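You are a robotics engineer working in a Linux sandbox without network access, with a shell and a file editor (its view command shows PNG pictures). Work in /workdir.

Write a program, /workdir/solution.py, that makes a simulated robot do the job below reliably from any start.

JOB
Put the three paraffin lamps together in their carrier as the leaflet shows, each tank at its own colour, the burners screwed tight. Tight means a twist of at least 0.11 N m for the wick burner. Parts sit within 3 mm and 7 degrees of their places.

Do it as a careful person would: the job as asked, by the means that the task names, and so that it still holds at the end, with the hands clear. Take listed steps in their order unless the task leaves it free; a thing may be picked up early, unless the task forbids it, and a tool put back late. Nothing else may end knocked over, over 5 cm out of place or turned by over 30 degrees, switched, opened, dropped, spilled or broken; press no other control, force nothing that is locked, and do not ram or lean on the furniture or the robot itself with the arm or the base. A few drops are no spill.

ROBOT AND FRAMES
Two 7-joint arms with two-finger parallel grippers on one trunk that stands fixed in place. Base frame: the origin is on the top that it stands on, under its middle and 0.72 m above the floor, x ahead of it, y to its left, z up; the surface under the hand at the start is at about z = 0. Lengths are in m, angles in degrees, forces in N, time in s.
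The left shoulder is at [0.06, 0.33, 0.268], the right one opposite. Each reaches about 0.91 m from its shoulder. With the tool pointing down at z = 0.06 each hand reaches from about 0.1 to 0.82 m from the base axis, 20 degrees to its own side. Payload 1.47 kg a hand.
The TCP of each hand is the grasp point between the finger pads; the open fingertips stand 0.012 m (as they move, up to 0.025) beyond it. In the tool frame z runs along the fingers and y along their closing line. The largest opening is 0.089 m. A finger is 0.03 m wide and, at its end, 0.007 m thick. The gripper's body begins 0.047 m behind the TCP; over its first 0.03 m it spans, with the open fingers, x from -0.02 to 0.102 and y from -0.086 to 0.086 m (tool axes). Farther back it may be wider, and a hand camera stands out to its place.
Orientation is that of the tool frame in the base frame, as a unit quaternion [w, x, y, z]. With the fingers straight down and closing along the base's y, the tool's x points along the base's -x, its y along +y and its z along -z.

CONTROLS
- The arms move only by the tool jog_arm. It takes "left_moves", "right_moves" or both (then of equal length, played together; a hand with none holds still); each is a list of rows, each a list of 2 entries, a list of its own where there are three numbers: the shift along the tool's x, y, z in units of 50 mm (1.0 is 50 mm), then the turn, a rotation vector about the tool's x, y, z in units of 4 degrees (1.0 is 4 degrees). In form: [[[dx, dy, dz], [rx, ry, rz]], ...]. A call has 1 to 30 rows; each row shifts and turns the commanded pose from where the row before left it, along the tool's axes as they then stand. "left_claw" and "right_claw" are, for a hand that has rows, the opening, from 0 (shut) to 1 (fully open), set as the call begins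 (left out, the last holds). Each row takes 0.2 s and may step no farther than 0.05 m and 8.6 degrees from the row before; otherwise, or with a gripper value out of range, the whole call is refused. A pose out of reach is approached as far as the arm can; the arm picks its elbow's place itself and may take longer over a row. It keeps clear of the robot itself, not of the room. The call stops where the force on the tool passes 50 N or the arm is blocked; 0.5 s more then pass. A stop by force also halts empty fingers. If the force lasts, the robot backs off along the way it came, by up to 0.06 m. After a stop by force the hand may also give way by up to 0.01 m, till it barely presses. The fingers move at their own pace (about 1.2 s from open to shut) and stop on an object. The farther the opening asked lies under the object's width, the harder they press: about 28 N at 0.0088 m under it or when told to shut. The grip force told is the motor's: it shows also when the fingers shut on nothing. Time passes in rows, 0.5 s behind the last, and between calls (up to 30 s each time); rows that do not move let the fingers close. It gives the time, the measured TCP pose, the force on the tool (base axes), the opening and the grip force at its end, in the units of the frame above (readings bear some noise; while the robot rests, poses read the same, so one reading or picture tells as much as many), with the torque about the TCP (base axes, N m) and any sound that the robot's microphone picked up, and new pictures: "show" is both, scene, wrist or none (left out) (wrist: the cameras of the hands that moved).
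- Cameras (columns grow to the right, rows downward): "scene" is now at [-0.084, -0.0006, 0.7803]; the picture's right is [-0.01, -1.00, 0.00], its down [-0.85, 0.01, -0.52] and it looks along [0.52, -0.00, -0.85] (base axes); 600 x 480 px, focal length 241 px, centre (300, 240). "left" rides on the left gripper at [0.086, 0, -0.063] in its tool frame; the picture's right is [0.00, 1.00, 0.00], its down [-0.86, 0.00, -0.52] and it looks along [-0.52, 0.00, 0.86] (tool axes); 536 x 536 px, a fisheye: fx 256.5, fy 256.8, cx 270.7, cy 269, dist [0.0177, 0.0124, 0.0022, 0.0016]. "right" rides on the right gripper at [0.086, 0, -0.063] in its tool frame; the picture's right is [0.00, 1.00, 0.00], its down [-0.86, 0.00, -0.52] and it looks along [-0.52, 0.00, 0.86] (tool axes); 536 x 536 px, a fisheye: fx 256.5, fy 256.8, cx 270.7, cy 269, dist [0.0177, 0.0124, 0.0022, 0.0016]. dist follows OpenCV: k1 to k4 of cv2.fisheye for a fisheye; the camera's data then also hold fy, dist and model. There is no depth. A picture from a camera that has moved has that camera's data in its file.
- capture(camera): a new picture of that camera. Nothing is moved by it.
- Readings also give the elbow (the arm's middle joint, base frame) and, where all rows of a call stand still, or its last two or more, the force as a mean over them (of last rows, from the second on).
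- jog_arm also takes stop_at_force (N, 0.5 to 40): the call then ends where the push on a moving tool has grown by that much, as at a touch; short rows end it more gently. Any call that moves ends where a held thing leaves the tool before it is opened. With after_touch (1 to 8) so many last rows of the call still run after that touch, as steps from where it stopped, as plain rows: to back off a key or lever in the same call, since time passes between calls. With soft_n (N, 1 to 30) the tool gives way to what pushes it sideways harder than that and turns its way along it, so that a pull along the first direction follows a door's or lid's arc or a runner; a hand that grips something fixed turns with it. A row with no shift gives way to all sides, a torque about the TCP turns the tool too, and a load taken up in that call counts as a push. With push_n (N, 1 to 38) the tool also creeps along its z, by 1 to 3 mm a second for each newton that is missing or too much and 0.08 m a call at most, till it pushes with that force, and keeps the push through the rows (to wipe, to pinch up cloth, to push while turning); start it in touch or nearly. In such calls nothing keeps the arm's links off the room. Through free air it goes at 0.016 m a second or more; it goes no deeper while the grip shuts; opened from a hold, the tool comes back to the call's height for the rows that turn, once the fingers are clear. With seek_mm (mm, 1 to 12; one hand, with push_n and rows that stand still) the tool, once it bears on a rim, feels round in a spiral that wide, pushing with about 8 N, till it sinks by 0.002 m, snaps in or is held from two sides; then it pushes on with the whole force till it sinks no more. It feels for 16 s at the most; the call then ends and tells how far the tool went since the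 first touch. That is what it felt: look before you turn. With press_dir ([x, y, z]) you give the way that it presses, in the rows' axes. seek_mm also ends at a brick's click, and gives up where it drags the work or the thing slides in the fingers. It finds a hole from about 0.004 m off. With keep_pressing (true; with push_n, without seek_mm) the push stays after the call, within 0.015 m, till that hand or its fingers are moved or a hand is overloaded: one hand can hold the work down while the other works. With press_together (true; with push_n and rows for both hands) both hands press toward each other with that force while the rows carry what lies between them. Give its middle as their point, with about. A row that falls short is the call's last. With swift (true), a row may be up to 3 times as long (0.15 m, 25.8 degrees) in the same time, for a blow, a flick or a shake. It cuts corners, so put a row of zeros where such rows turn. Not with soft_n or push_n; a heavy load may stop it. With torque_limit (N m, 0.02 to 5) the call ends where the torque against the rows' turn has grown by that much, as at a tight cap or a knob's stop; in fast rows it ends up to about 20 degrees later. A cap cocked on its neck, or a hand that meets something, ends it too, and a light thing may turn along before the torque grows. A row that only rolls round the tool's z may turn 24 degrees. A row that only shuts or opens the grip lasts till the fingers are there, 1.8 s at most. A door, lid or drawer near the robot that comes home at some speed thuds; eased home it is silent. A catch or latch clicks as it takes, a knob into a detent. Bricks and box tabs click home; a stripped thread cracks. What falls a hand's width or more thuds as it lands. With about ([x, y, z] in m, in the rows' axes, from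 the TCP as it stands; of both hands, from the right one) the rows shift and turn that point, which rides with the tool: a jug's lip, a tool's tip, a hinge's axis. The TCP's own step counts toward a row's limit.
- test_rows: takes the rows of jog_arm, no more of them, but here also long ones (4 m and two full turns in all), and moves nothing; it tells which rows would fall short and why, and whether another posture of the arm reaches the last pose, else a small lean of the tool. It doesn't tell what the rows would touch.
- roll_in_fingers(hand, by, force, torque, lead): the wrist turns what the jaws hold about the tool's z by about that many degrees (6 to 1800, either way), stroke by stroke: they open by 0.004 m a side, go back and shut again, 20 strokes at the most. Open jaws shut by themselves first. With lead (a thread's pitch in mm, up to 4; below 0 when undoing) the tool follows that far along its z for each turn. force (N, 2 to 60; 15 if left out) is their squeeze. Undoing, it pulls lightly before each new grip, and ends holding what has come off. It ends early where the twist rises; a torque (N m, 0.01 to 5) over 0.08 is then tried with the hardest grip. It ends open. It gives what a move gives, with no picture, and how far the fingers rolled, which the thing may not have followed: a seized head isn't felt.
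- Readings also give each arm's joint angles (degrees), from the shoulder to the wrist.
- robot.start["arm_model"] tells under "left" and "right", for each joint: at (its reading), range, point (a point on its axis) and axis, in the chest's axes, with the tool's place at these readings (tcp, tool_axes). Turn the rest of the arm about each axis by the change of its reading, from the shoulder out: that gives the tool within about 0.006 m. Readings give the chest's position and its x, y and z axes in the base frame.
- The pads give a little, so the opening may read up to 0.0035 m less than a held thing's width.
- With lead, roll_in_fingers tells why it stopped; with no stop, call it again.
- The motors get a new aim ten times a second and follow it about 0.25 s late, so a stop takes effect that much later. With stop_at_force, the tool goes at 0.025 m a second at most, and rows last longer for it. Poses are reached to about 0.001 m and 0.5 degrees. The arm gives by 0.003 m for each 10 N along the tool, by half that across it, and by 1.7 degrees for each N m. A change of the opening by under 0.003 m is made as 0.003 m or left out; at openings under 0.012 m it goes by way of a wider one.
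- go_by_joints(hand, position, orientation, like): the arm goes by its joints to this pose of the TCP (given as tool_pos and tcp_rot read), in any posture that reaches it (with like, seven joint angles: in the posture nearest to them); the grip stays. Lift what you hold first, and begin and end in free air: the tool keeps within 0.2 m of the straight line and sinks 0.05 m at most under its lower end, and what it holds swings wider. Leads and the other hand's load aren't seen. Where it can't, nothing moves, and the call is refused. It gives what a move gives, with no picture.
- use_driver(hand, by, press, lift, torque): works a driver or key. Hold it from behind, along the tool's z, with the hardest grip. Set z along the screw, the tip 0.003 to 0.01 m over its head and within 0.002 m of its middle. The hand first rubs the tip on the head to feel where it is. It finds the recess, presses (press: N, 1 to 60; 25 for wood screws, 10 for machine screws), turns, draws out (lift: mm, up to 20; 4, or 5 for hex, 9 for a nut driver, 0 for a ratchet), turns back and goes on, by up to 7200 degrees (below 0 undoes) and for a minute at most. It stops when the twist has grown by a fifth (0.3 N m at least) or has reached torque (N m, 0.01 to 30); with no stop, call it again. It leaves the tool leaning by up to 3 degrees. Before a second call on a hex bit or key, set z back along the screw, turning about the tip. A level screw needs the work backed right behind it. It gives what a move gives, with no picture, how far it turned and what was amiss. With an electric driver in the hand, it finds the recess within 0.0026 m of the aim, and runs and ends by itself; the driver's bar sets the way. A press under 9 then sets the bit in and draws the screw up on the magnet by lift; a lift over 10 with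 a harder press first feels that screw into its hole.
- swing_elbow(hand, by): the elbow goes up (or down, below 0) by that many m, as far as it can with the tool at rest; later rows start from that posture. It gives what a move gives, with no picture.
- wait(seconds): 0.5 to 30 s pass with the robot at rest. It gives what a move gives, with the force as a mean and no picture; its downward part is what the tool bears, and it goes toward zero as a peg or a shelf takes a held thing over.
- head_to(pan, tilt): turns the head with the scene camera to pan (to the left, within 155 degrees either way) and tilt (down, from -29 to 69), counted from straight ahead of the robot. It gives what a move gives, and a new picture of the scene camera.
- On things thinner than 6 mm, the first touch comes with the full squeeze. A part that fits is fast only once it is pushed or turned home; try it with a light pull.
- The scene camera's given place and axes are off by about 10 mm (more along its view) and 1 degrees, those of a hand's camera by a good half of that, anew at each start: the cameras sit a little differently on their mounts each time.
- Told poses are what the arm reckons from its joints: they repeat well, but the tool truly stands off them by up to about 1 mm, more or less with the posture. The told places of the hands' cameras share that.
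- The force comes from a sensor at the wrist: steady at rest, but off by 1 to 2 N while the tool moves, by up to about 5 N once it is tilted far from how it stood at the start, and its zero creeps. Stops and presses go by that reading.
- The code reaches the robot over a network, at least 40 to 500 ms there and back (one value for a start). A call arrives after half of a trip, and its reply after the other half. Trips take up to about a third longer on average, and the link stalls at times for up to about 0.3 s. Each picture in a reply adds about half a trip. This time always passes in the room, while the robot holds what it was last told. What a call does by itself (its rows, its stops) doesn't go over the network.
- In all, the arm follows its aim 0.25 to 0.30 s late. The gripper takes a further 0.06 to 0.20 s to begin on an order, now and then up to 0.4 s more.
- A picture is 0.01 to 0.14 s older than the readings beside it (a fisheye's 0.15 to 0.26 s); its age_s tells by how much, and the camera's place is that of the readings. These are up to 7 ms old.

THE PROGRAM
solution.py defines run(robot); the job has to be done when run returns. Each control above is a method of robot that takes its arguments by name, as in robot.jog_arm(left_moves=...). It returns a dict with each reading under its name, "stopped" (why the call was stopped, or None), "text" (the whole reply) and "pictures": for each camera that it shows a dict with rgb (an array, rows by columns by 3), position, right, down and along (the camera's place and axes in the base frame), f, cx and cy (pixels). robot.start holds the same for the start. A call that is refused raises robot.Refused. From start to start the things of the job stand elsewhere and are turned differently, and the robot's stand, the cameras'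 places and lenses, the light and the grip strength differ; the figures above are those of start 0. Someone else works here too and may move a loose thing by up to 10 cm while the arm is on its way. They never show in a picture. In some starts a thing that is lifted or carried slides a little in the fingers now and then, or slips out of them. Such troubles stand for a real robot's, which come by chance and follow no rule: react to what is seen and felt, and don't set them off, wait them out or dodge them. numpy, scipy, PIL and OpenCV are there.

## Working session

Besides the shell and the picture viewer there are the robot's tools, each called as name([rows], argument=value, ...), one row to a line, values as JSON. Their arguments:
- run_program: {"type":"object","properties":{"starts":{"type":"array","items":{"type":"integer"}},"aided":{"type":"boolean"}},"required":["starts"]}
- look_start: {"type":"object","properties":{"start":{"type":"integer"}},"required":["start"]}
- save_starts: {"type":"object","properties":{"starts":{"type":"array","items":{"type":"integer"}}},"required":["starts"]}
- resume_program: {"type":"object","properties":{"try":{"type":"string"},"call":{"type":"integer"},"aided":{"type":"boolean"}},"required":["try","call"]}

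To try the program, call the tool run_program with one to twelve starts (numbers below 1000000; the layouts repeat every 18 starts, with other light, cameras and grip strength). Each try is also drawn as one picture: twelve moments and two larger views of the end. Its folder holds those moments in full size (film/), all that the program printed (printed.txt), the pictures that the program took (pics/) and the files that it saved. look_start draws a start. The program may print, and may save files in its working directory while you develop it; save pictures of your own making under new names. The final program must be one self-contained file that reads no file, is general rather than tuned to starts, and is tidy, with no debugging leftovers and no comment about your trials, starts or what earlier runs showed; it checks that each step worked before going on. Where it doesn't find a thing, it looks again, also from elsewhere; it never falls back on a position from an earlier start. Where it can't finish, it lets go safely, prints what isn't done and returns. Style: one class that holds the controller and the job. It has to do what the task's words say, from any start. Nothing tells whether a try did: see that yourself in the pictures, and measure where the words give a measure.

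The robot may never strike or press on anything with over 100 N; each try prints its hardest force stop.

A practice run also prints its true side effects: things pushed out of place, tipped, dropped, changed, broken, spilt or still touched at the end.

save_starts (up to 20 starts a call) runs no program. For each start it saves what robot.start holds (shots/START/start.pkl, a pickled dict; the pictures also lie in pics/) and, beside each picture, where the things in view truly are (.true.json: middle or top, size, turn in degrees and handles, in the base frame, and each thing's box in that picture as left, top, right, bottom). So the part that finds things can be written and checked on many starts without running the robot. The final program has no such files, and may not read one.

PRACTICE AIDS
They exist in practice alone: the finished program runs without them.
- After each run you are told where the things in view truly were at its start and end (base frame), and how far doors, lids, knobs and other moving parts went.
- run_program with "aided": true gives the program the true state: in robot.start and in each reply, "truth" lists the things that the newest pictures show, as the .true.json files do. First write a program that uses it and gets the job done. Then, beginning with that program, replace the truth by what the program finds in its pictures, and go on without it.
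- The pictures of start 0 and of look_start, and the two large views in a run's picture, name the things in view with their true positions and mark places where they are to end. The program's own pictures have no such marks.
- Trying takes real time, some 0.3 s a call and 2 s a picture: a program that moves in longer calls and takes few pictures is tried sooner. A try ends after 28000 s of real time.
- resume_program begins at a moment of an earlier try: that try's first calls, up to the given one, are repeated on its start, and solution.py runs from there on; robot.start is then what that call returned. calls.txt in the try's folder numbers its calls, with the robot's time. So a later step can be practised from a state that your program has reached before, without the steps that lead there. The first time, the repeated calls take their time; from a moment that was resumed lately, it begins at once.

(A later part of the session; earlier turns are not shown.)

run_program(starts=[57,60,61,62,64,66,71,44,69,77,81,85], aided=true)

```text
start 57: the program ran to its end; ended at 330 s after 144 calls; force stops 0; side effects: none; picture: runs/017_start57/film.png
truly, at the start (base frame, m): lamp carrier middle [0.26, 0.115, 0.026], turned -90.0 degrees; red lamp tank middle [0.322, 0.581, 0.027], turned -26.0 degrees; flame dome middle [0.349, 0.038, 0.013], turned 172.0 degrees; glass chimney middle [0.056, -0.22, 0.048], turned 139.0 degrees; reflector middle [0.211, -0.287, 0.055], turned -90.0 degrees; green lamp tank middle [0.449, 0.572, 0.029], turned 43.0 degrees; flame dome middle [0.465, -0.335, 0.013], turned 154.0 degrees; glass chimney middle [0.3, -0.203, 0.056], turned -90.0 degrees; reflector middle [0.299, -0.287, 0.055], turned -90.0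 degrees; blue lamp tank middle [0.206, 0.567, 0.029], turned 103.0 degrees; flame dome middle [0.344, -0.068, 0.013], turned 166.0 degrees; glass chimney middle [0.455, -0.403, 0.048], turned 34.0 degrees; reflector middle [0.387, -0.287, 0.055], turned -90.0 degrees; wick burner middle [0.234, 0.4, 0.041], turned -89.0 degrees; wick burner middle [0.322, 0.401, 0.041], turned -89.0 degrees; wick burner middle [0.492, 0.401, 0.016], turned 54.0 degrees
truly, at the end (base frame, m): lamp carrier middle [0.26, 0.115, 0.026], turned -90.0 degrees; red lamp tank middle [0.322, 0.581, 0.027], turned -26.0 degrees; flame dome middle [0.349, 0.038, 0.013], turned 172.0 degrees; glass chimney middle [0.056, -0.22, 0.048], turned 139.0 degrees; reflector middle [0.212, -0.287, 0.055], turned -91.0 degrees; green lamp tank middle [0.449, 0.572, 0.029], turned 43.0 degrees; flame dome middle [0.465, -0.335, 0.013], turned 154.0 degrees; glass chimney middle [0.225, -0.219, 0.028], turned -74.0 degrees; reflector middle [0.298, -0.287, 0.055], turned -90.0 degrees; flame dome middle [0.344, -0.068, 0.013], turned 166.0 degrees; glass chimney middle [0.455, -0.403, 0.048], turned 34.0 degrees; reflector middle [0.352, -0.21, 0.01], turned -45.0 degrees; wick burner middle [0.234, 0.4, 0.041], turned -89.0 degrees; wick burner middle [0.322, 0.401, 0.041], turned -89.0 degrees; wick burner middle [0.492, 0.401, 0.016], turned 54.0 degrees; chimney board middle [0.3, -0.215, 0.013], turned -90.0 degrees
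real 980 sim 329.2 calls 144 ([0.352, -0.21, 0.01], 90); ([0.352, -0.21, 0.01], 90); ([0.352, -0.21, 0.01], 90)

start 60: the program ran to its end; ended at 283 s after 135 calls; force stops 0; side effects: none; picture: runs/017_start60/film.png
truly, at the start (base frame, m): lamp carrier middle [0.26, -0.085, 0.026], turned -90.0 degrees; red lamp tank middle [0.315, 0.325, 0.031], turned -92.0 degrees; flame dome middle [0.201, -0.644, 0.013], turned -40.0 degrees; glass chimney middle [0.119, -0.618, 0.048], turned -169.0 degrees; reflector middle [0.211, -0.487, 0.055], turned -90.0 degrees; green lamp tank middle [0.457, 0.313, 0.028], turned -26.0 degrees; flame dome middle [0.466, -0.598, 0.013], turned -36.0 degrees; glass chimney middle [0.3, -0.403, 0.056], turned -90.0 degrees; reflector middle [0.299, -0.487, 0.055], turned -90.0 degrees; blue lamp tank middle [0.227, 0.328, 0.031], turned -92.0 degrees; flame dome middle [0.349, -0.209, 0.013], turned 168.0 degrees; glass chimney middle [0.567, -0.443, 0.048], turned 47.0 degrees; reflector middle [0.387, -0.487, 0.055], turned -90.0 degrees; wick burner middle [0.223, 0.228, 0.041], turned -92.0 degrees; wick burner middle [0.372, 0.113, 0.016], turned 11.0 degrees; wick burner middle [0.399, 0.222, 0.041], turned -92.0 degrees
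truly, at the end (base frame, m): lamp carrier middle [0.26, -0.085, 0.026], turned -90.0 degrees; red lamp tank middle [0.315, 0.325, 0.031], turned -92.0 degrees; flame dome middle [0.201, -0.644, 0.013], turned -40.0 degrees; glass chimney middle [0.119, -0.618, 0.048], turned -169.0 degrees; reflector middle [0.28, -0.299, 0.006], turned -106.0 degrees; green lamp tank middle [0.457, 0.313, 0.028], turned -26.0 degrees; flame dome middle [0.466, -0.598, 0.013], turned -36.0 degrees; glass chimney middle [0.3, -0.403, 0.056], turned -90.0 degrees; reflector middle [0.299, -0.487, 0.055], turned -91.0 degrees; blue lamp tank middle [0.227, 0.328, 0.031], turned -92.0 degrees; flame dome middle [0.349, -0.209, 0.013], turned 168.0 degrees; glass chimney middle [0.567, -0.443, 0.048], turned 47.0 degrees; reflector middle [0.389, -0.487, 0.055], turned -90.0 degrees; wick burner middle [0.223, 0.228, 0.041], turned -92.0 degrees; wick burner middle [0.372, 0.113, 0.016], turned 11.0 degrees; wick burner middle [0.399, 0.222, 0.041], turned -92.0 degrees
real 926 sim 283.0 calls 135 missing {'dome': 1}; ([0.281, -0.3, 0.006], 87); ([0.28, -0.3, 0.006], 87); ([0.28, -0.299, 0.006], 87)

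start 61: the program ran to its end; ended at 258 s after 124 calls; force stops 0; side effects: none; picture: runs/017_start61/film.png
truly, at the start (base frame, m): lamp carrier middle [0.31, -0.085, 0.026], turned -90.0 degrees; red lamp tank middle [0.387, 0.425, 0.023], turned -20.0 degrees; flame dome middle [0.357, -0.582, 0.013], turned 3.0 degrees; glass chimney middle [0.147, -0.593, 0.048], turned 3.0 degrees; reflector middle [0.261, -0.487, 0.055], turned -90.0 degrees; green lamp tank middle [0.492, 0.35, 0.029], turned 144.0 degrees; flame dome middle [0.437, -0.4, 0.021], turned -130.0 degrees; glass chimney middle [0.35, -0.403, 0.056], turned -90.0 degrees; reflector middle [0.349, -0.487, 0.055], turned -90.0 degrees; blue lamp tank middle [0.284, 0.336, 0.031], turned -170.0 degrees; flame dome middle [0.395, -0.285, 0.013], turned 83.0 degrees; glass chimney middle [0.628, -0.536, 0.048], turned 27.0 degrees; reflector middle [0.437, -0.487, 0.055], turned -90.0 degrees; wick burner middle [0.262, 0.193, 0.041], turned -90.0 degrees; wick burner middle [0.35, 0.193, 0.041], turned -90.0 degrees; wick burner middle [0.507, 0.138, 0.016], turned -32.0 degrees
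truly, at the end (base frame, m): lamp carrier middle [0.31, -0.085, 0.026], turned -90.0 degrees; red lamp tank middle [0.387, 0.425, 0.023], turned -20.0 degrees; flame dome middle [0.357, -0.582, 0.013], turned 3.0 degrees; glass chimney middle [0.147, -0.593, 0.048], turned 3.0 degrees; reflector middle [0.262, -0.487, 0.055], turned -89.0 degrees; green lamp tank middle [0.492, 0.35, 0.029], turned 144.0 degrees; flame dome middle [0.437, -0.4, 0.021], turned -130.0 degrees; glass chimney middle [0.35, -0.403, 0.056], turned -90.0 degrees; reflector middle [0.352, -0.487, 0.055], turned -90.0 degrees; blue lamp tank middle [0.284, 0.336, 0.031], turned -170.0 degrees; flame dome middle [0.395, -0.285, 0.013], turned 83.0 degrees; glass chimney middle [0.628, -0.536, 0.048], turned 27.0 degrees; reflector middle [0.378, -0.357, 0.01], turned -136.0 degrees; wick burner middle [0.262, 0.193, 0.041], turned -90.0 degrees; wick burner middle [0.35, 0.193, 0.041], turned -90.0 degrees; wick burner middle [0.507, 0.138, 0.016], turned -32.0 degrees
real 894 sim 257.8 calls 124 ([0.378, -0.357, 0.01], 90); ([0.378, -0.357, 0.01], 90)

start 62: the program ran to its end; ended at 296 s after 130 calls; force stops 0; side effects: none; picture: runs/017_start62/film.png
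truly, at the start (base frame, m): lamp carrier middle [0.26, -0.035, 0.026], turned -90.0 degrees; red lamp tank middle [0.301, 0.343, 0.031], turned -90.0 degrees; flame dome middle [0.2, -0.548, 0.013], turned -79.0 degrees; glass chimney middle [0.532, -0.401, 0.048], turned 100.0 degrees; reflector middle [0.211, -0.437, 0.055], turned -90.0 degrees; green lamp tank middle [0.452, 0.343, 0.027], turned -108.0 degrees; flame dome middle [0.338, -0.284, 0.021], turned 57.0 degrees; glass chimney middle [0.3, -0.353, 0.056], turned -90.0 degrees; reflector middle [0.299, -0.437, 0.055], turned -90.0 degrees; blue lamp tank middle [0.209, 0.39, 0.031], turned 92.0 degrees; flame dome middle [0.134, -0.459, 0.013], turned 67.0 degrees; glass chimney middle [0.53, -0.327, 0.048], turned 112.0 degrees; reflector middle [0.387, -0.437, 0.055], turned -90.0 degrees; wick burner middle [0.184, 0.293, 0.024], turned 33.0 degrees; wick burner middle [0.329, 0.133, 0.016], turned -170.0 degrees; wick burner middle [0.388, 0.243, 0.041], turned -90.0 degrees
truly, at the end (base frame, m): lamp carrier middle [0.26, -0.035, 0.026], turned -90.0 degrees; red lamp tank middle [0.301, 0.343, 0.031], turned -90.0 degrees; flame dome middle [0.2, -0.548, 0.013], turned -79.0 degrees; glass chimney middle [0.532, -0.401, 0.048], turned 100.0 degrees; reflector middle [0.194, -0.295, 0.01], turned -165.0 degrees; green lamp tank middle [0.452, 0.343, 0.027], turned -108.0 degrees; flame dome middle [0.338, -0.284, 0.021], turned 57.0 degrees; glass chimney middle [0.3, -0.353, 0.056], turned -90.0 degrees; reflector middle [0.298, -0.437, 0.055], turned -91.0 degrees; blue lamp tank middle [0.209, 0.39, 0.031], turned 92.0 degrees; flame dome middle [0.134, -0.459, 0.013], turned 67.0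 degrees; glass chimney middle [0.53, -0.327, 0.048], turned 112.0 degrees; reflector middle [0.27, -0.211, 0.002], turned -72.0 degrees; wick burner middle [0.184, 0.293, 0.024], turned 33.0 degrees; wick burner middle [0.329, 0.133, 0.016], turned -170.0 degrees; wick burner middle [0.388, 0.243, 0.041], turned -90.0 degrees
real 952 sim 295.5 calls 130 ([0.195, -0.295, 0.01], 90); ([0.27, -0.211, 0.002], 90); ([0.194, -0.295, 0.01], 90)

start 64: the program ran to its end; ended at 238 s after 123 calls; force stops 0; side effects: none; picture: runs/017_start64/film.png
truly, at the start (base frame, m): lamp carrier middle [0.31, 0.015, 0.026], turned -90.0 degrees; red lamp tank middle [0.374, 0.43, 0.031], turned -121.0 degrees; flame dome middle [0.41, -0.133, 0.013], turned 73.0 degrees; glass chimney middle [0.131, -0.491, 0.048], turned 144.0 degrees; reflector middle [0.261, -0.387, 0.055], turned -90.0 degrees; green lamp tank middle [0.461, 0.416, 0.031], turned -172.0 degrees; flame dome middle [0.571, -0.239, 0.013], turned 138.0 degrees; glass chimney middle [0.35, -0.303, 0.056], turned -90.0 degrees; reflector middle [0.349, -0.387, 0.055], turned -90.0 degrees; blue lamp tank middle [0.249, 0.466, 0.03], turned -125.0 degrees; flame dome middle [0.32, -0.476, 0.013], turned 169.0 degrees; glass chimney middle [0.426, -0.288, 0.056], turned 178.0 degrees; reflector middle [0.437, -0.387, 0.055], turned -90.0 degrees; wick burner middle [0.264, 0.305, 0.041], turned -89.0 degrees; wick burner middle [0.379, 0.256, 0.02], turned -25.0 degrees; wick burner middle [0.509, 0.382, 0.016], turned -157.0 degrees
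truly, at the end (base frame, m): lamp carrier middle [0.31, 0.015, 0.026], turned -90.0 degrees; red lamp tank middle [0.374, 0.43, 0.031], turned -121.0 degrees; flame dome middle [0.41, -0.133, 0.013], turned 73.0 degrees; glass chimney middle [0.131, -0.491, 0.048], turned 144.0 degrees; reflector middle [0.169, -0.319, 0.002], turned 167.0 degrees; green lamp tank middle [0.461, 0.416, 0.031], turned -172.0 degrees; flame dome middle [0.571, -0.239, 0.013], turned 138.0 degrees; glass chimney middle [0.349, -0.303, 0.056], turned -90.0 degrees; reflector middle [0.349, -0.387, 0.055], turned -92.0 degrees; blue lamp tank middle [0.249, 0.466, 0.03], turned -125.0 degrees; flame dome middle [0.32, -0.476, 0.013], turned 169.0 degrees; glass chimney middle [0.425, -0.288, 0.056], turned 178.0 degrees; reflector middle [0.437, -0.387, 0.055], turned -91.0 degrees; wick burner middle [0.264, 0.305, 0.041], turned -89.0 degrees; wick burner middle [0.379, 0.256, 0.02], turned -25.0 degrees; wick burner middle [0.509, 0.382, 0.016], turned -157.0 degrees
real 845 sim 238.0 calls 123 ([0.169, -0.319, 0.002], 90); ([0.169, -0.319, 0.002], 90)

start 66: the program ran to its end; ended at 305 s after 142 calls; force stops 0; side effects: none; picture: runs/017_start66/film.png
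truly, at the start (base frame, m): lamp carrier middle [0.26, 0.115, 0.026], turned -90.0 degrees; red lamp tank middle [0.301, 0.496, 0.031], turned -90.0 degrees; flame dome middle [0.265, -0.145, 0.021], turned -171.0 degrees; glass chimney middle [0.555, -0.279, 0.048], turned -37.0 degrees; reflector middle [0.211, -0.287, 0.055], turned -90.0 degrees; green lamp tank middle [0.448, 0.504, 0.028], turned -22.0 degrees; flame dome middle [0.356, -0.226, 0.021], turned -127.0 degrees; glass chimney middle [0.3, -0.203, 0.056], turned -90.0 degrees; reflector middle [0.299, -0.287, 0.055], turned -90.0 degrees; blue lamp tank middle [0.199, 0.513, 0.031], turned 31.0 degrees; flame dome middle [0.179, -0.404, 0.013], turned -99.0 degrees; glass chimney middle [0.065, -0.222, 0.048], turned 175.0 degrees; reflector middle [0.387, -0.287, 0.055], turned -90.0 degrees; wick burner middle [0.2, 0.443, 0.024], turned -114.0 degrees; wick burner middle [0.294, 0.441, 0.024], turned -108.0 degrees; wick burner middle [0.454, 0.414, 0.016], turned 75.0 degrees
truly, at the end (base frame, m): lamp carrier middle [0.26, 0.115, 0.026], turned -90.0 degrees; red lamp tank middle [0.301, 0.496, 0.031], turned -90.0 degrees; flame dome middle [0.265, -0.145, 0.021], turned -171.0 degrees; glass chimney middle [0.555, -0.279, 0.048], turned -37.0 degrees; reflector middle [0.169, -0.099, 0.002], turned -41.0 degrees; green lamp tank middle [0.448, 0.504, 0.028], turned -22.0 degrees; flame dome middle [0.356, -0.226, 0.021], turned -127.0 degrees; glass chimney middle [0.3, -0.203, 0.056], turned -90.0 degrees; reflector middle [0.299, -0.287, 0.055], turned -89.0 degrees; blue lamp tank middle [0.199, 0.513, 0.031], turned 31.0 degrees; flame dome middle [0.179, -0.404, 0.013],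 turned -99.0 degrees; glass chimney middle [0.065, -0.222, 0.048], turned 175.0 degrees; reflector middle [0.434, -0.169, 0.01], turned 92.0 degrees; wick burner middle [0.294, 0.441, 0.024], turned -108.0 degrees; wick burner middle [0.454, 0.414, 0.016], turned 75.0 degrees; chimney board middle [0.3, -0.215, 0.013], turned -90.0 degrees
real 969 sim 304.8 calls 142 ([0.434, -0.169, 0.01], 90); ([0.169, -0.099, 0.002], 90); ([0.434, -0.169, 0.01], 90)

start 71: the program ran to its end; ended at 256 s after 131 calls; force stops 0; side effects: none; picture: runs/017_start71/film.png
truly, at the start (base frame, m): lamp carrier middle [0.31, -0.035, 0.026], turned -90.0 degrees; red lamp tank middle [0.398, 0.412, 0.028], turned -2.0 degrees; flame dome middle [0.289, -0.35, 0.021], turned -45.0 degrees; glass chimney middle [0.399, -0.15, 0.048], turned -82.0 degrees; reflector middle [0.261, -0.437, 0.055], turned -90.0 degrees; green lamp tank middle [0.511, 0.333, 0.027], turned -132.0 degrees; flame dome middle [0.175, -0.45, 0.013], turned -87.0 degrees; glass chimney middle [0.35, -0.353, 0.056], turned -90.0 degrees; reflector middle [0.349, -0.437, 0.055], turned -90.0 degrees; blue lamp tank middle [0.247, 0.419, 0.028], turned 165.0 degrees; flame dome middle [0.404, -0.295, 0.021], turned -42.0 degrees; glass chimney middle [0.586, -0.311, 0.021], turned -67.0 degrees; reflector middle [0.437, -0.437, 0.055], turned -90.0 degrees; wick burner middle [0.24, 0.299, 0.024], turned 54.0 degrees; wick burner middle [0.35, 0.243, 0.041], turned -90.0 degrees; wick burner middle [0.438, 0.243, 0.041], turned -90.0 degrees
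truly, at the end (base frame, m): lamp carrier middle [0.31, -0.035, 0.026], turned -90.0 degrees; red lamp tank middle [0.398, 0.412, 0.028], turned -2.0 degrees; flame dome middle [0.284, -0.354, 0.021], turned -46.0 degrees; glass chimney middle [0.399, -0.15, 0.048], turned -82.0 degrees; reflector middle [0.293, -0.312, 0.01], turned -103.0 degrees; green lamp tank middle [0.511, 0.333, 0.027], turned -132.0 degrees; flame dome middle [0.175, -0.45, 0.013], turned -87.0 degrees; glass chimney middle [0.35, -0.353, 0.056], turned -90.0 degrees; reflector middle [0.327, -0.416, 0.028], turned -24.0 degrees; blue lamp tank middle [0.247, 0.419, 0.028], turned 165.0 degrees; flame dome middle [0.403, -0.295, 0.021], turned -42.0 degrees; glass chimney middle [0.586, -0.311, 0.021], turned -67.0 degrees; reflector middle [0.436, -0.437, 0.055], turned -90.0 degrees; wick burner middle [0.24, 0.299, 0.024], turned 54.0 degrees; wick burner middle [0.35, 0.243, 0.041], turned -90.0 degrees; wick burner middle [0.438, 0.243, 0.041], turned -90.0 degrees
real 786 sim 256.0 calls 131 ([0.327, -0.416, 0.028], 90); ([0.293, -0.312, 0.01], 90); ([0.327, -0.416, 0.028], 90)

start 44: the program ran to its end; ended at 278 s after 134 calls; force stops 0; side effects: none; picture: runs/017_start44/film.png
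truly, at the start (base frame, m): lamp carrier middle [0.26, -0.035, 0.026], turned -90.0 degrees; red lamp tank middle [0.301, 0.343, 0.031], turned -90.0 degrees; flame dome middle [0.2, -0.548, 0.013], turned -79.0 degrees; glass chimney middle [0.532, -0.401, 0.048], turned 100.0 degrees; reflector middle [0.211, -0.437, 0.055], turned -90.0 degrees; green lamp tank middle [0.452, 0.343, 0.027], turned -108.0 degrees; flame dome middle [0.338, -0.284, 0.021], turned 57.0 degrees; glass chimney middle [0.3, -0.353, 0.056], turned -90.0 degrees; reflector middle [0.299, -0.437, 0.055], turned -90.0 degrees; blue lamp tank middle [0.209, 0.39, 0.031], turned 92.0 degrees; flame dome middle [0.134, -0.459, 0.013], turned 67.0 degrees; glass chimney middle [0.53, -0.327, 0.048], turned 112.0 degrees; reflector middle [0.387, -0.437, 0.055], turned -90.0 degrees; wick burner middle [0.184, 0.293, 0.024], turned 33.0 degrees; wick burner middle [0.329, 0.133, 0.016], turned -170.0 degrees; wick burner middle [0.388, 0.243, 0.041], turned -90.0 degrees
truly, at the end (base frame, m): lamp carrier middle [0.26, -0.035, 0.026], turned -90.0 degrees; red lamp tank middle [0.301, 0.343, 0.031], turned -90.0 degrees; flame dome middle [0.2, -0.548, 0.013], turned -79.0 degrees; glass chimney middle [0.532, -0.401, 0.048], turned 100.0 degrees; reflector middle [-0.02, -0.147, 0.002], turned -67.0 degrees; green lamp tank middle [0.452, 0.343, 0.027], turned -108.0 degrees; flame dome middle [0.337, -0.284, 0.021], turned 57.0 degrees; glass chimney middle [0.298, -0.353, 0.056], turned -90.0 degrees; reflector middle [0.298, -0.437, 0.055], turned -93.0 degrees; blue lamp tank middle [0.209, 0.39, 0.031], turned 92.0 degrees; flame dome middle [0.134, -0.459, 0.013], turned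 67.0 degrees; glass chimney middle [0.53, -0.327, 0.048], turned 112.0 degrees; reflector middle [0.387, -0.438, 0.055], turned -90.0 degrees; wick burner middle [0.184, 0.293, 0.024], turned 33.0 degrees; wick burner middle [0.329, 0.133, 0.016], turned -170.0 degrees; wick burner middle [0.388, 0.243, 0.041], turned -90.0 degrees
real 977 sim 278.0 calls 134 ([-0.02, -0.147, 0.002], 90); ([-0.02, -0.147, 0.002], 90); REFUSED 114 go_by_joints

start 69: the program ran to its end; ended at 251 s after 125 calls; force stops 0; side effects: none; picture: runs/017_start69/film.png
truly, at the start (base frame, m): lamp carrier middle [0.26, -0.185, 0.026], turned -90.0 degrees; red lamp tank middle [0.27, 0.241, 0.031], turned 51.0 degrees; flame dome middle [0.363, -0.431, 0.021], turned -110.0 degrees; glass chimney middle [0.463, -0.708, 0.048], turned -15.0 degrees; reflector middle [0.211, -0.587, 0.055], turned -90.0 degrees; green lamp tank middle [0.517, 0.169, 0.023], turned -168.0 degrees; flame dome middle [0.398, -0.706, 0.013], turned 37.0 degrees; glass chimney middle [0.3, -0.503, 0.056], turned -90.0 degrees; reflector middle [0.299, -0.587, 0.055], turned -90.0 degrees; blue lamp tank middle [0.075, 0.178, 0.023], turned -8.0 degrees; flame dome middle [0.141, -0.586, 0.013], turned 58.0 degrees; glass chimney middle [0.194, -0.674, 0.048], turned -70.0 degrees; reflector middle [0.387, -0.587, 0.055], turned -90.0 degrees; wick burner middle [0.212, 0.093, 0.041], turned -90.0 degrees; wick burner middle [0.3, 0.093, 0.041], turned -90.0 degrees; wick burner middle [0.346, 0.139, 0.024], turned -176.0 degrees
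truly, at the end (base frame, m): lamp carrier middle [0.26, -0.185, 0.026], turned -90.0 degrees; red lamp tank middle [0.27, 0.241, 0.031], turned 51.0 degrees; flame dome middle [0.363, -0.431, 0.021], turned -110.0 degrees; glass chimney middle [0.463, -0.708, 0.048], turned -15.0 degrees; reflector middle [0.188, -0.449, 0.01], turned -74.0 degrees; green lamp tank middle [0.517, 0.169, 0.023], turned -168.0 degrees; flame dome middle [0.398, -0.706, 0.013], turned 37.0 degrees; glass chimney middle [0.3, -0.503, 0.056], turned -90.0 degrees; reflector middle [0.3, -0.587, 0.055], turned -90.0 degrees; blue lamp tank middle [0.075, 0.178, 0.023], turned -8.0 degrees; flame dome middle [0.141, -0.586, 0.013], turned 58.0 degrees; glass chimney middle [0.194, -0.674, 0.048], turned -70.0 degrees; reflector middle [0.388, -0.587, 0.055], turned -90.0 degrees; wick burner middle [0.212, 0.093, 0.041], turned -90.0 degrees; wick burner middle [0.3, 0.093, 0.041], turned -90.0 degrees; wick burner middle [0.346, 0.139, 0.024], turned -176.0 degrees
real 891 sim 251.1 calls 125 ([0.188, -0.449, 0.01], 90); ([0.188, -0.449, 0.01], 90)

start 77: the program ran to its end; ended at 261 s after 140 calls; force stops 0; side effects: none; picture: runs/017_start77/film.png
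truly, at the start (base frame, m): lamp carrier middle [0.26, 0.115, 0.026], turned -90.0 degrees; red lamp tank middle [0.285, 0.5, 0.031], turned -91.0 degrees; flame dome middle [0.288, -0.075, 0.013], turned -10.0 degrees; glass chimney middle [0.217, -0.381, 0.048], turned -69.0 degrees; reflector middle [0.211, -0.287, 0.055], turned -90.0 degrees; green lamp tank middle [0.397, 0.488, 0.031], turned -20.0 degrees; flame dome middle [0.2, -0.206, 0.021], turned 47.0 degrees; glass chimney middle [0.3, -0.203, 0.056], turned -90.0 degrees; reflector middle [0.299, -0.287, 0.055], turned -90.0 degrees; blue lamp tank middle [0.176, 0.523, 0.031], turned 143.0 degrees; flame dome middle [0.523, -0.222, 0.013], turned 97.0 degrees; glass chimney middle [0.551, -0.317, 0.048], turned -43.0 degrees; reflector middle [0.387, -0.287, 0.055], turned -90.0 degrees; wick burner middle [0.194, 0.402, 0.041], turned -91.0 degrees; wick burner middle [0.325, 0.341, 0.019], turned 103.0 degrees; wick burner middle [0.37, 0.399, 0.041], turned -91.0 degrees
truly, at the end (base frame, m): lamp carrier middle [0.26, 0.115, 0.026], turned -90.0 degrees; flame dome middle [0.288, -0.075, 0.013], turned -10.0 degrees; glass chimney middle [0.217, -0.381, 0.048], turned -69.0 degrees; reflector middle [0.212, -0.287, 0.055], turned -91.0 degrees; green lamp tank middle [0.397, 0.488, 0.031], turned -20.0 degrees; flame dome middle [0.2, -0.206, 0.021], turned 47.0 degrees; glass chimney middle [0.3, -0.203, 0.056], turned -90.0 degrees; reflector middle [0.302, -0.287, 0.055], turned -90.0 degrees; blue lamp tank middle [0.176, 0.523, 0.031], turned 143.0 degrees; flame dome middle [0.523, -0.222, 0.013], turned 97.0 degrees; glass chimney middle [0.551, -0.317, 0.048], turned -43.0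 degrees; reflector middle [0.374, -0.105, 0.008], turned -115.0 degrees; wick burner middle [0.194, 0.402, 0.041], turned -91.0 degrees; wick burner middle [0.325, 0.341, 0.019], turned 103.0 degrees; wick burner middle [0.37, 0.399, 0.041], turned -91.0 degrees; chimney board middle [0.3, -0.215, 0.013], turned -90.0 degrees
real 820 sim 261.3 calls 140 ([0.373, -0.106, 0.008], 84); ([0.374, -0.105, 0.008], 84)

start 81: the program ran to its end; ended at 270 s after 133 calls; force stops 0; side effects: none; picture: runs/017_start81/film.png
truly, at the start (base frame, m): lamp carrier middle [0.31, -0.035, 0.026], turned -90.0 degrees; red lamp tank middle [0.352, 0.383, 0.031], turned -81.0 degrees; flame dome middle [0.564, -0.388, 0.013], turned 49.0 degrees; glass chimney middle [0.378, -0.234, 0.048], turned -48.0 degrees; reflector middle [0.261, -0.437, 0.055], turned -90.0 degrees; green lamp tank middle [0.502, 0.416, 0.026], turned -75.0 degrees; flame dome middle [0.195, -0.408, 0.013], turned 103.0 degrees; glass chimney middle [0.35, -0.353, 0.056], turned -90.0 degrees; reflector middle [0.349, -0.437, 0.055], turned -90.0 degrees; blue lamp tank middle [0.239, 0.372, 0.031], turned -54.0 degrees; flame dome middle [0.399, 0.015, 0.013], turned -117.0 degrees; glass chimney middle [0.26, -0.524, 0.048], turned -169.0 degrees; reflector middle [0.437, -0.437, 0.055], turned -90.0 degrees; wick burner middle [0.278, 0.27, 0.041], turned -81.0 degrees; wick burner middle [0.425, 0.179, 0.016], turned -104.0 degrees; wick burner middle [0.498, 0.277, 0.019], turned -116.0 degrees
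truly, at the end (base frame, m): lamp carrier middle [0.323, 0.035, 0.026], turned -90.0 degrees; red lamp tank middle [0.352, 0.383, 0.031], turned -81.0 degrees; flame dome middle [0.564, -0.388, 0.013], turned 49.0 degrees; glass chimney middle [0.38, -0.238, 0.048], turned -49.0 degrees; reflector middle [0.366, -0.197, 0.002], turned -78.0 degrees; green lamp tank middle [0.502, 0.416, 0.026], turned -75.0 degrees; flame dome middle [0.195, -0.408, 0.013], turned 103.0 degrees; glass chimney middle [0.35, -0.353, 0.056], turned -90.0 degrees; reflector middle [0.35, -0.437, 0.055], turned -93.0 degrees; blue lamp tank middle [0.239, 0.372, 0.031], turned -54.0 degrees; flame dome middle [0.399, 0.015, 0.013], turned -117.0 degrees; glass chimney middle [0.26, -0.524, 0.048], turned -169.0 degrees; reflector middle [0.44, -0.437, 0.055], turned -90.0 degrees; wick burner middle [0.278, 0.27, 0.041], turned -81.0 degrees; wick burner middle [0.425, 0.179, 0.016], turned -104.0 degrees; wick burner middle [0.498, 0.277, 0.019], turned -116.0 degrees
real 936 sim 269.7 calls 133 ([0.366, -0.197, 0.002], 90); ([0.366, -0.197, 0.002], 90)

start 85: the program ran to its end; ended at 332 s after 148 calls; force stops 0; side effects: none; picture: runs/017_start85/film.png
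truly, at the start (base frame, m): lamp carrier middle [0.26, 0.115, 0.026], turned -90.0 degrees; red lamp tank middle [0.299, 0.513, 0.031], turned -92.0 degrees; flame dome middle [0.44, -0.145, 0.017], turned 89.0 degrees; glass chimney middle [0.334, -0.38, 0.048], turned 125.0 degrees; reflector middle [0.211, -0.287, 0.055], turned -90.0 degrees; green lamp tank middle [0.413, 0.486, 0.031], turned 100.0 degrees; flame dome middle [0.266, -0.102, 0.017], turned -160.0 degrees; glass chimney middle [0.3, -0.203, 0.056], turned -90.0 degrees; reflector middle [0.299, -0.287, 0.055], turned -90.0 degrees; blue lamp tank middle [0.158, 0.555, 0.029], turned 157.0 degrees; flame dome middle [0.35, -0.073, 0.013], turned 175.0 degrees; glass chimney middle [0.537, -0.214, 0.02], turned -87.0 degrees; reflector middle [0.387, -0.287, 0.055], turned -90.0 degrees; wick burner middle [0.207, 0.415, 0.041], turned -92.0 degrees; wick burner middle [0.276, 0.361, 0.019], turned 169.0 degrees; wick burner middle [0.432, 0.369, 0.019], turned -83.0 degrees
truly, at the end (base frame, m): lamp carrier middle [0.26, 0.115, 0.026], turned -90.0 degrees; red lamp tank middle [0.299, 0.513, 0.031], turned -92.0 degrees; flame dome middle [0.44, -0.145, 0.017], turned 88.0 degrees; glass chimney middle [0.334, -0.38, 0.048], turned 125.0 degrees; reflector middle [0.212, -0.287, 0.055], turned -90.0 degrees; green lamp tank middle [0.413, 0.486, 0.031], turned 100.0 degrees; flame dome middle [0.266, -0.102, 0.017], turned -160.0 degrees; glass chimney middle [0.3, -0.203, 0.056], turned -90.0 degrees; reflector middle [0.299, -0.287, 0.055], turned -88.0 degrees; blue lamp tank middle [0.158, 0.555, 0.029], turned 157.0 degrees; flame dome middle [0.344, -0.07, 0.013], turned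 176.0 degrees; glass chimney middle [0.537, -0.214, 0.02], turned -87.0 degrees; reflector middle [0.342, -0.106, 0.008], turned -92.0 degrees; wick burner middle [0.207, 0.415, 0.041], turned -92.0 degrees; wick burner middle [0.276, 0.361, 0.019], turned 169.0 degrees; wick burner middle [0.432, 0.369, 0.019], turned -83.0 degrees
truly, parts that move: left curtain slides from 0 (shut) to 566 (open) mm: 480.9 at the start, 480.9 to 480.9 on the way, 480.9 at the end
real 1066 sim 331.5 calls 148 ([0.342, -0.106, 0.008], 90); ([0.342, -0.106, 0.008], 90); ([0.342, -0.106, 0.008], 90)
```

```bash
cd /workdir; ls; wc -l src/*.py; ls runs | tail -30; ls dev
```

```text
dev
pics
runs
shots
solution.py
src
start0
view
  134 src/a_head.py
  271 src/b_shapes.py
  306 src/c_motion.py
  241 src/d_vision.py
  136 src/e_job.py
  125 src/f_plan.py
  283 src/g_job.py
 1496 total
013_start49
013_start50
013_start51
013_start52
014_start39
015_start39
016_start56
016_start57
016_start59
016_start60
016_start61
016_start62
016_start63
016_start64
016_start65
016_start66
016_start68
016_start71
017_start44
017_start57
017_start60
017_start61
017_start62
017_start64
017_start66
017_start69
017_start71
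017_start77
017_start81
017_start85
__pycache__
ba.py
base.py
cal.pkl
cal0.py
calall.py
carve1.py
colours.py
crops.py
curt.py
data.py
dplan.py
dplan2.py
draw.py
ev_base.py
ev_held.py
ex1.py
ex2.py
ex3.py
ex4.py
ex5.py
g1.py
g2.py
g3.py
g4.py
geo.py
kin.py
lg.sh
m1.py
m2.py
m3.py
m4.py
mkworld.py
mock.py
p1.py
p2.py
p3.py
pv.py
refl1.py
refl2.py
refl3.py
replay.py
shapefit.py
sheet.py
sim.py
simlog.py
sol013.py
stats.py
t_carve.py
t_collect.py
t_curt.py
t_drop.py
t_job.py
t_log.py
t_probe.py
t_stress.py
tclose.py
tplan.py
tpres.py
truth.py
tsurvey.py
v.py
world19.pkl
world20.pkl
world21.pkl
world23.pkl
world24.pkl
world26.pkl
world27.pkl
world28.pkl
world30.pkl
world31.pkl
world33.pkl
world35.pkl
```

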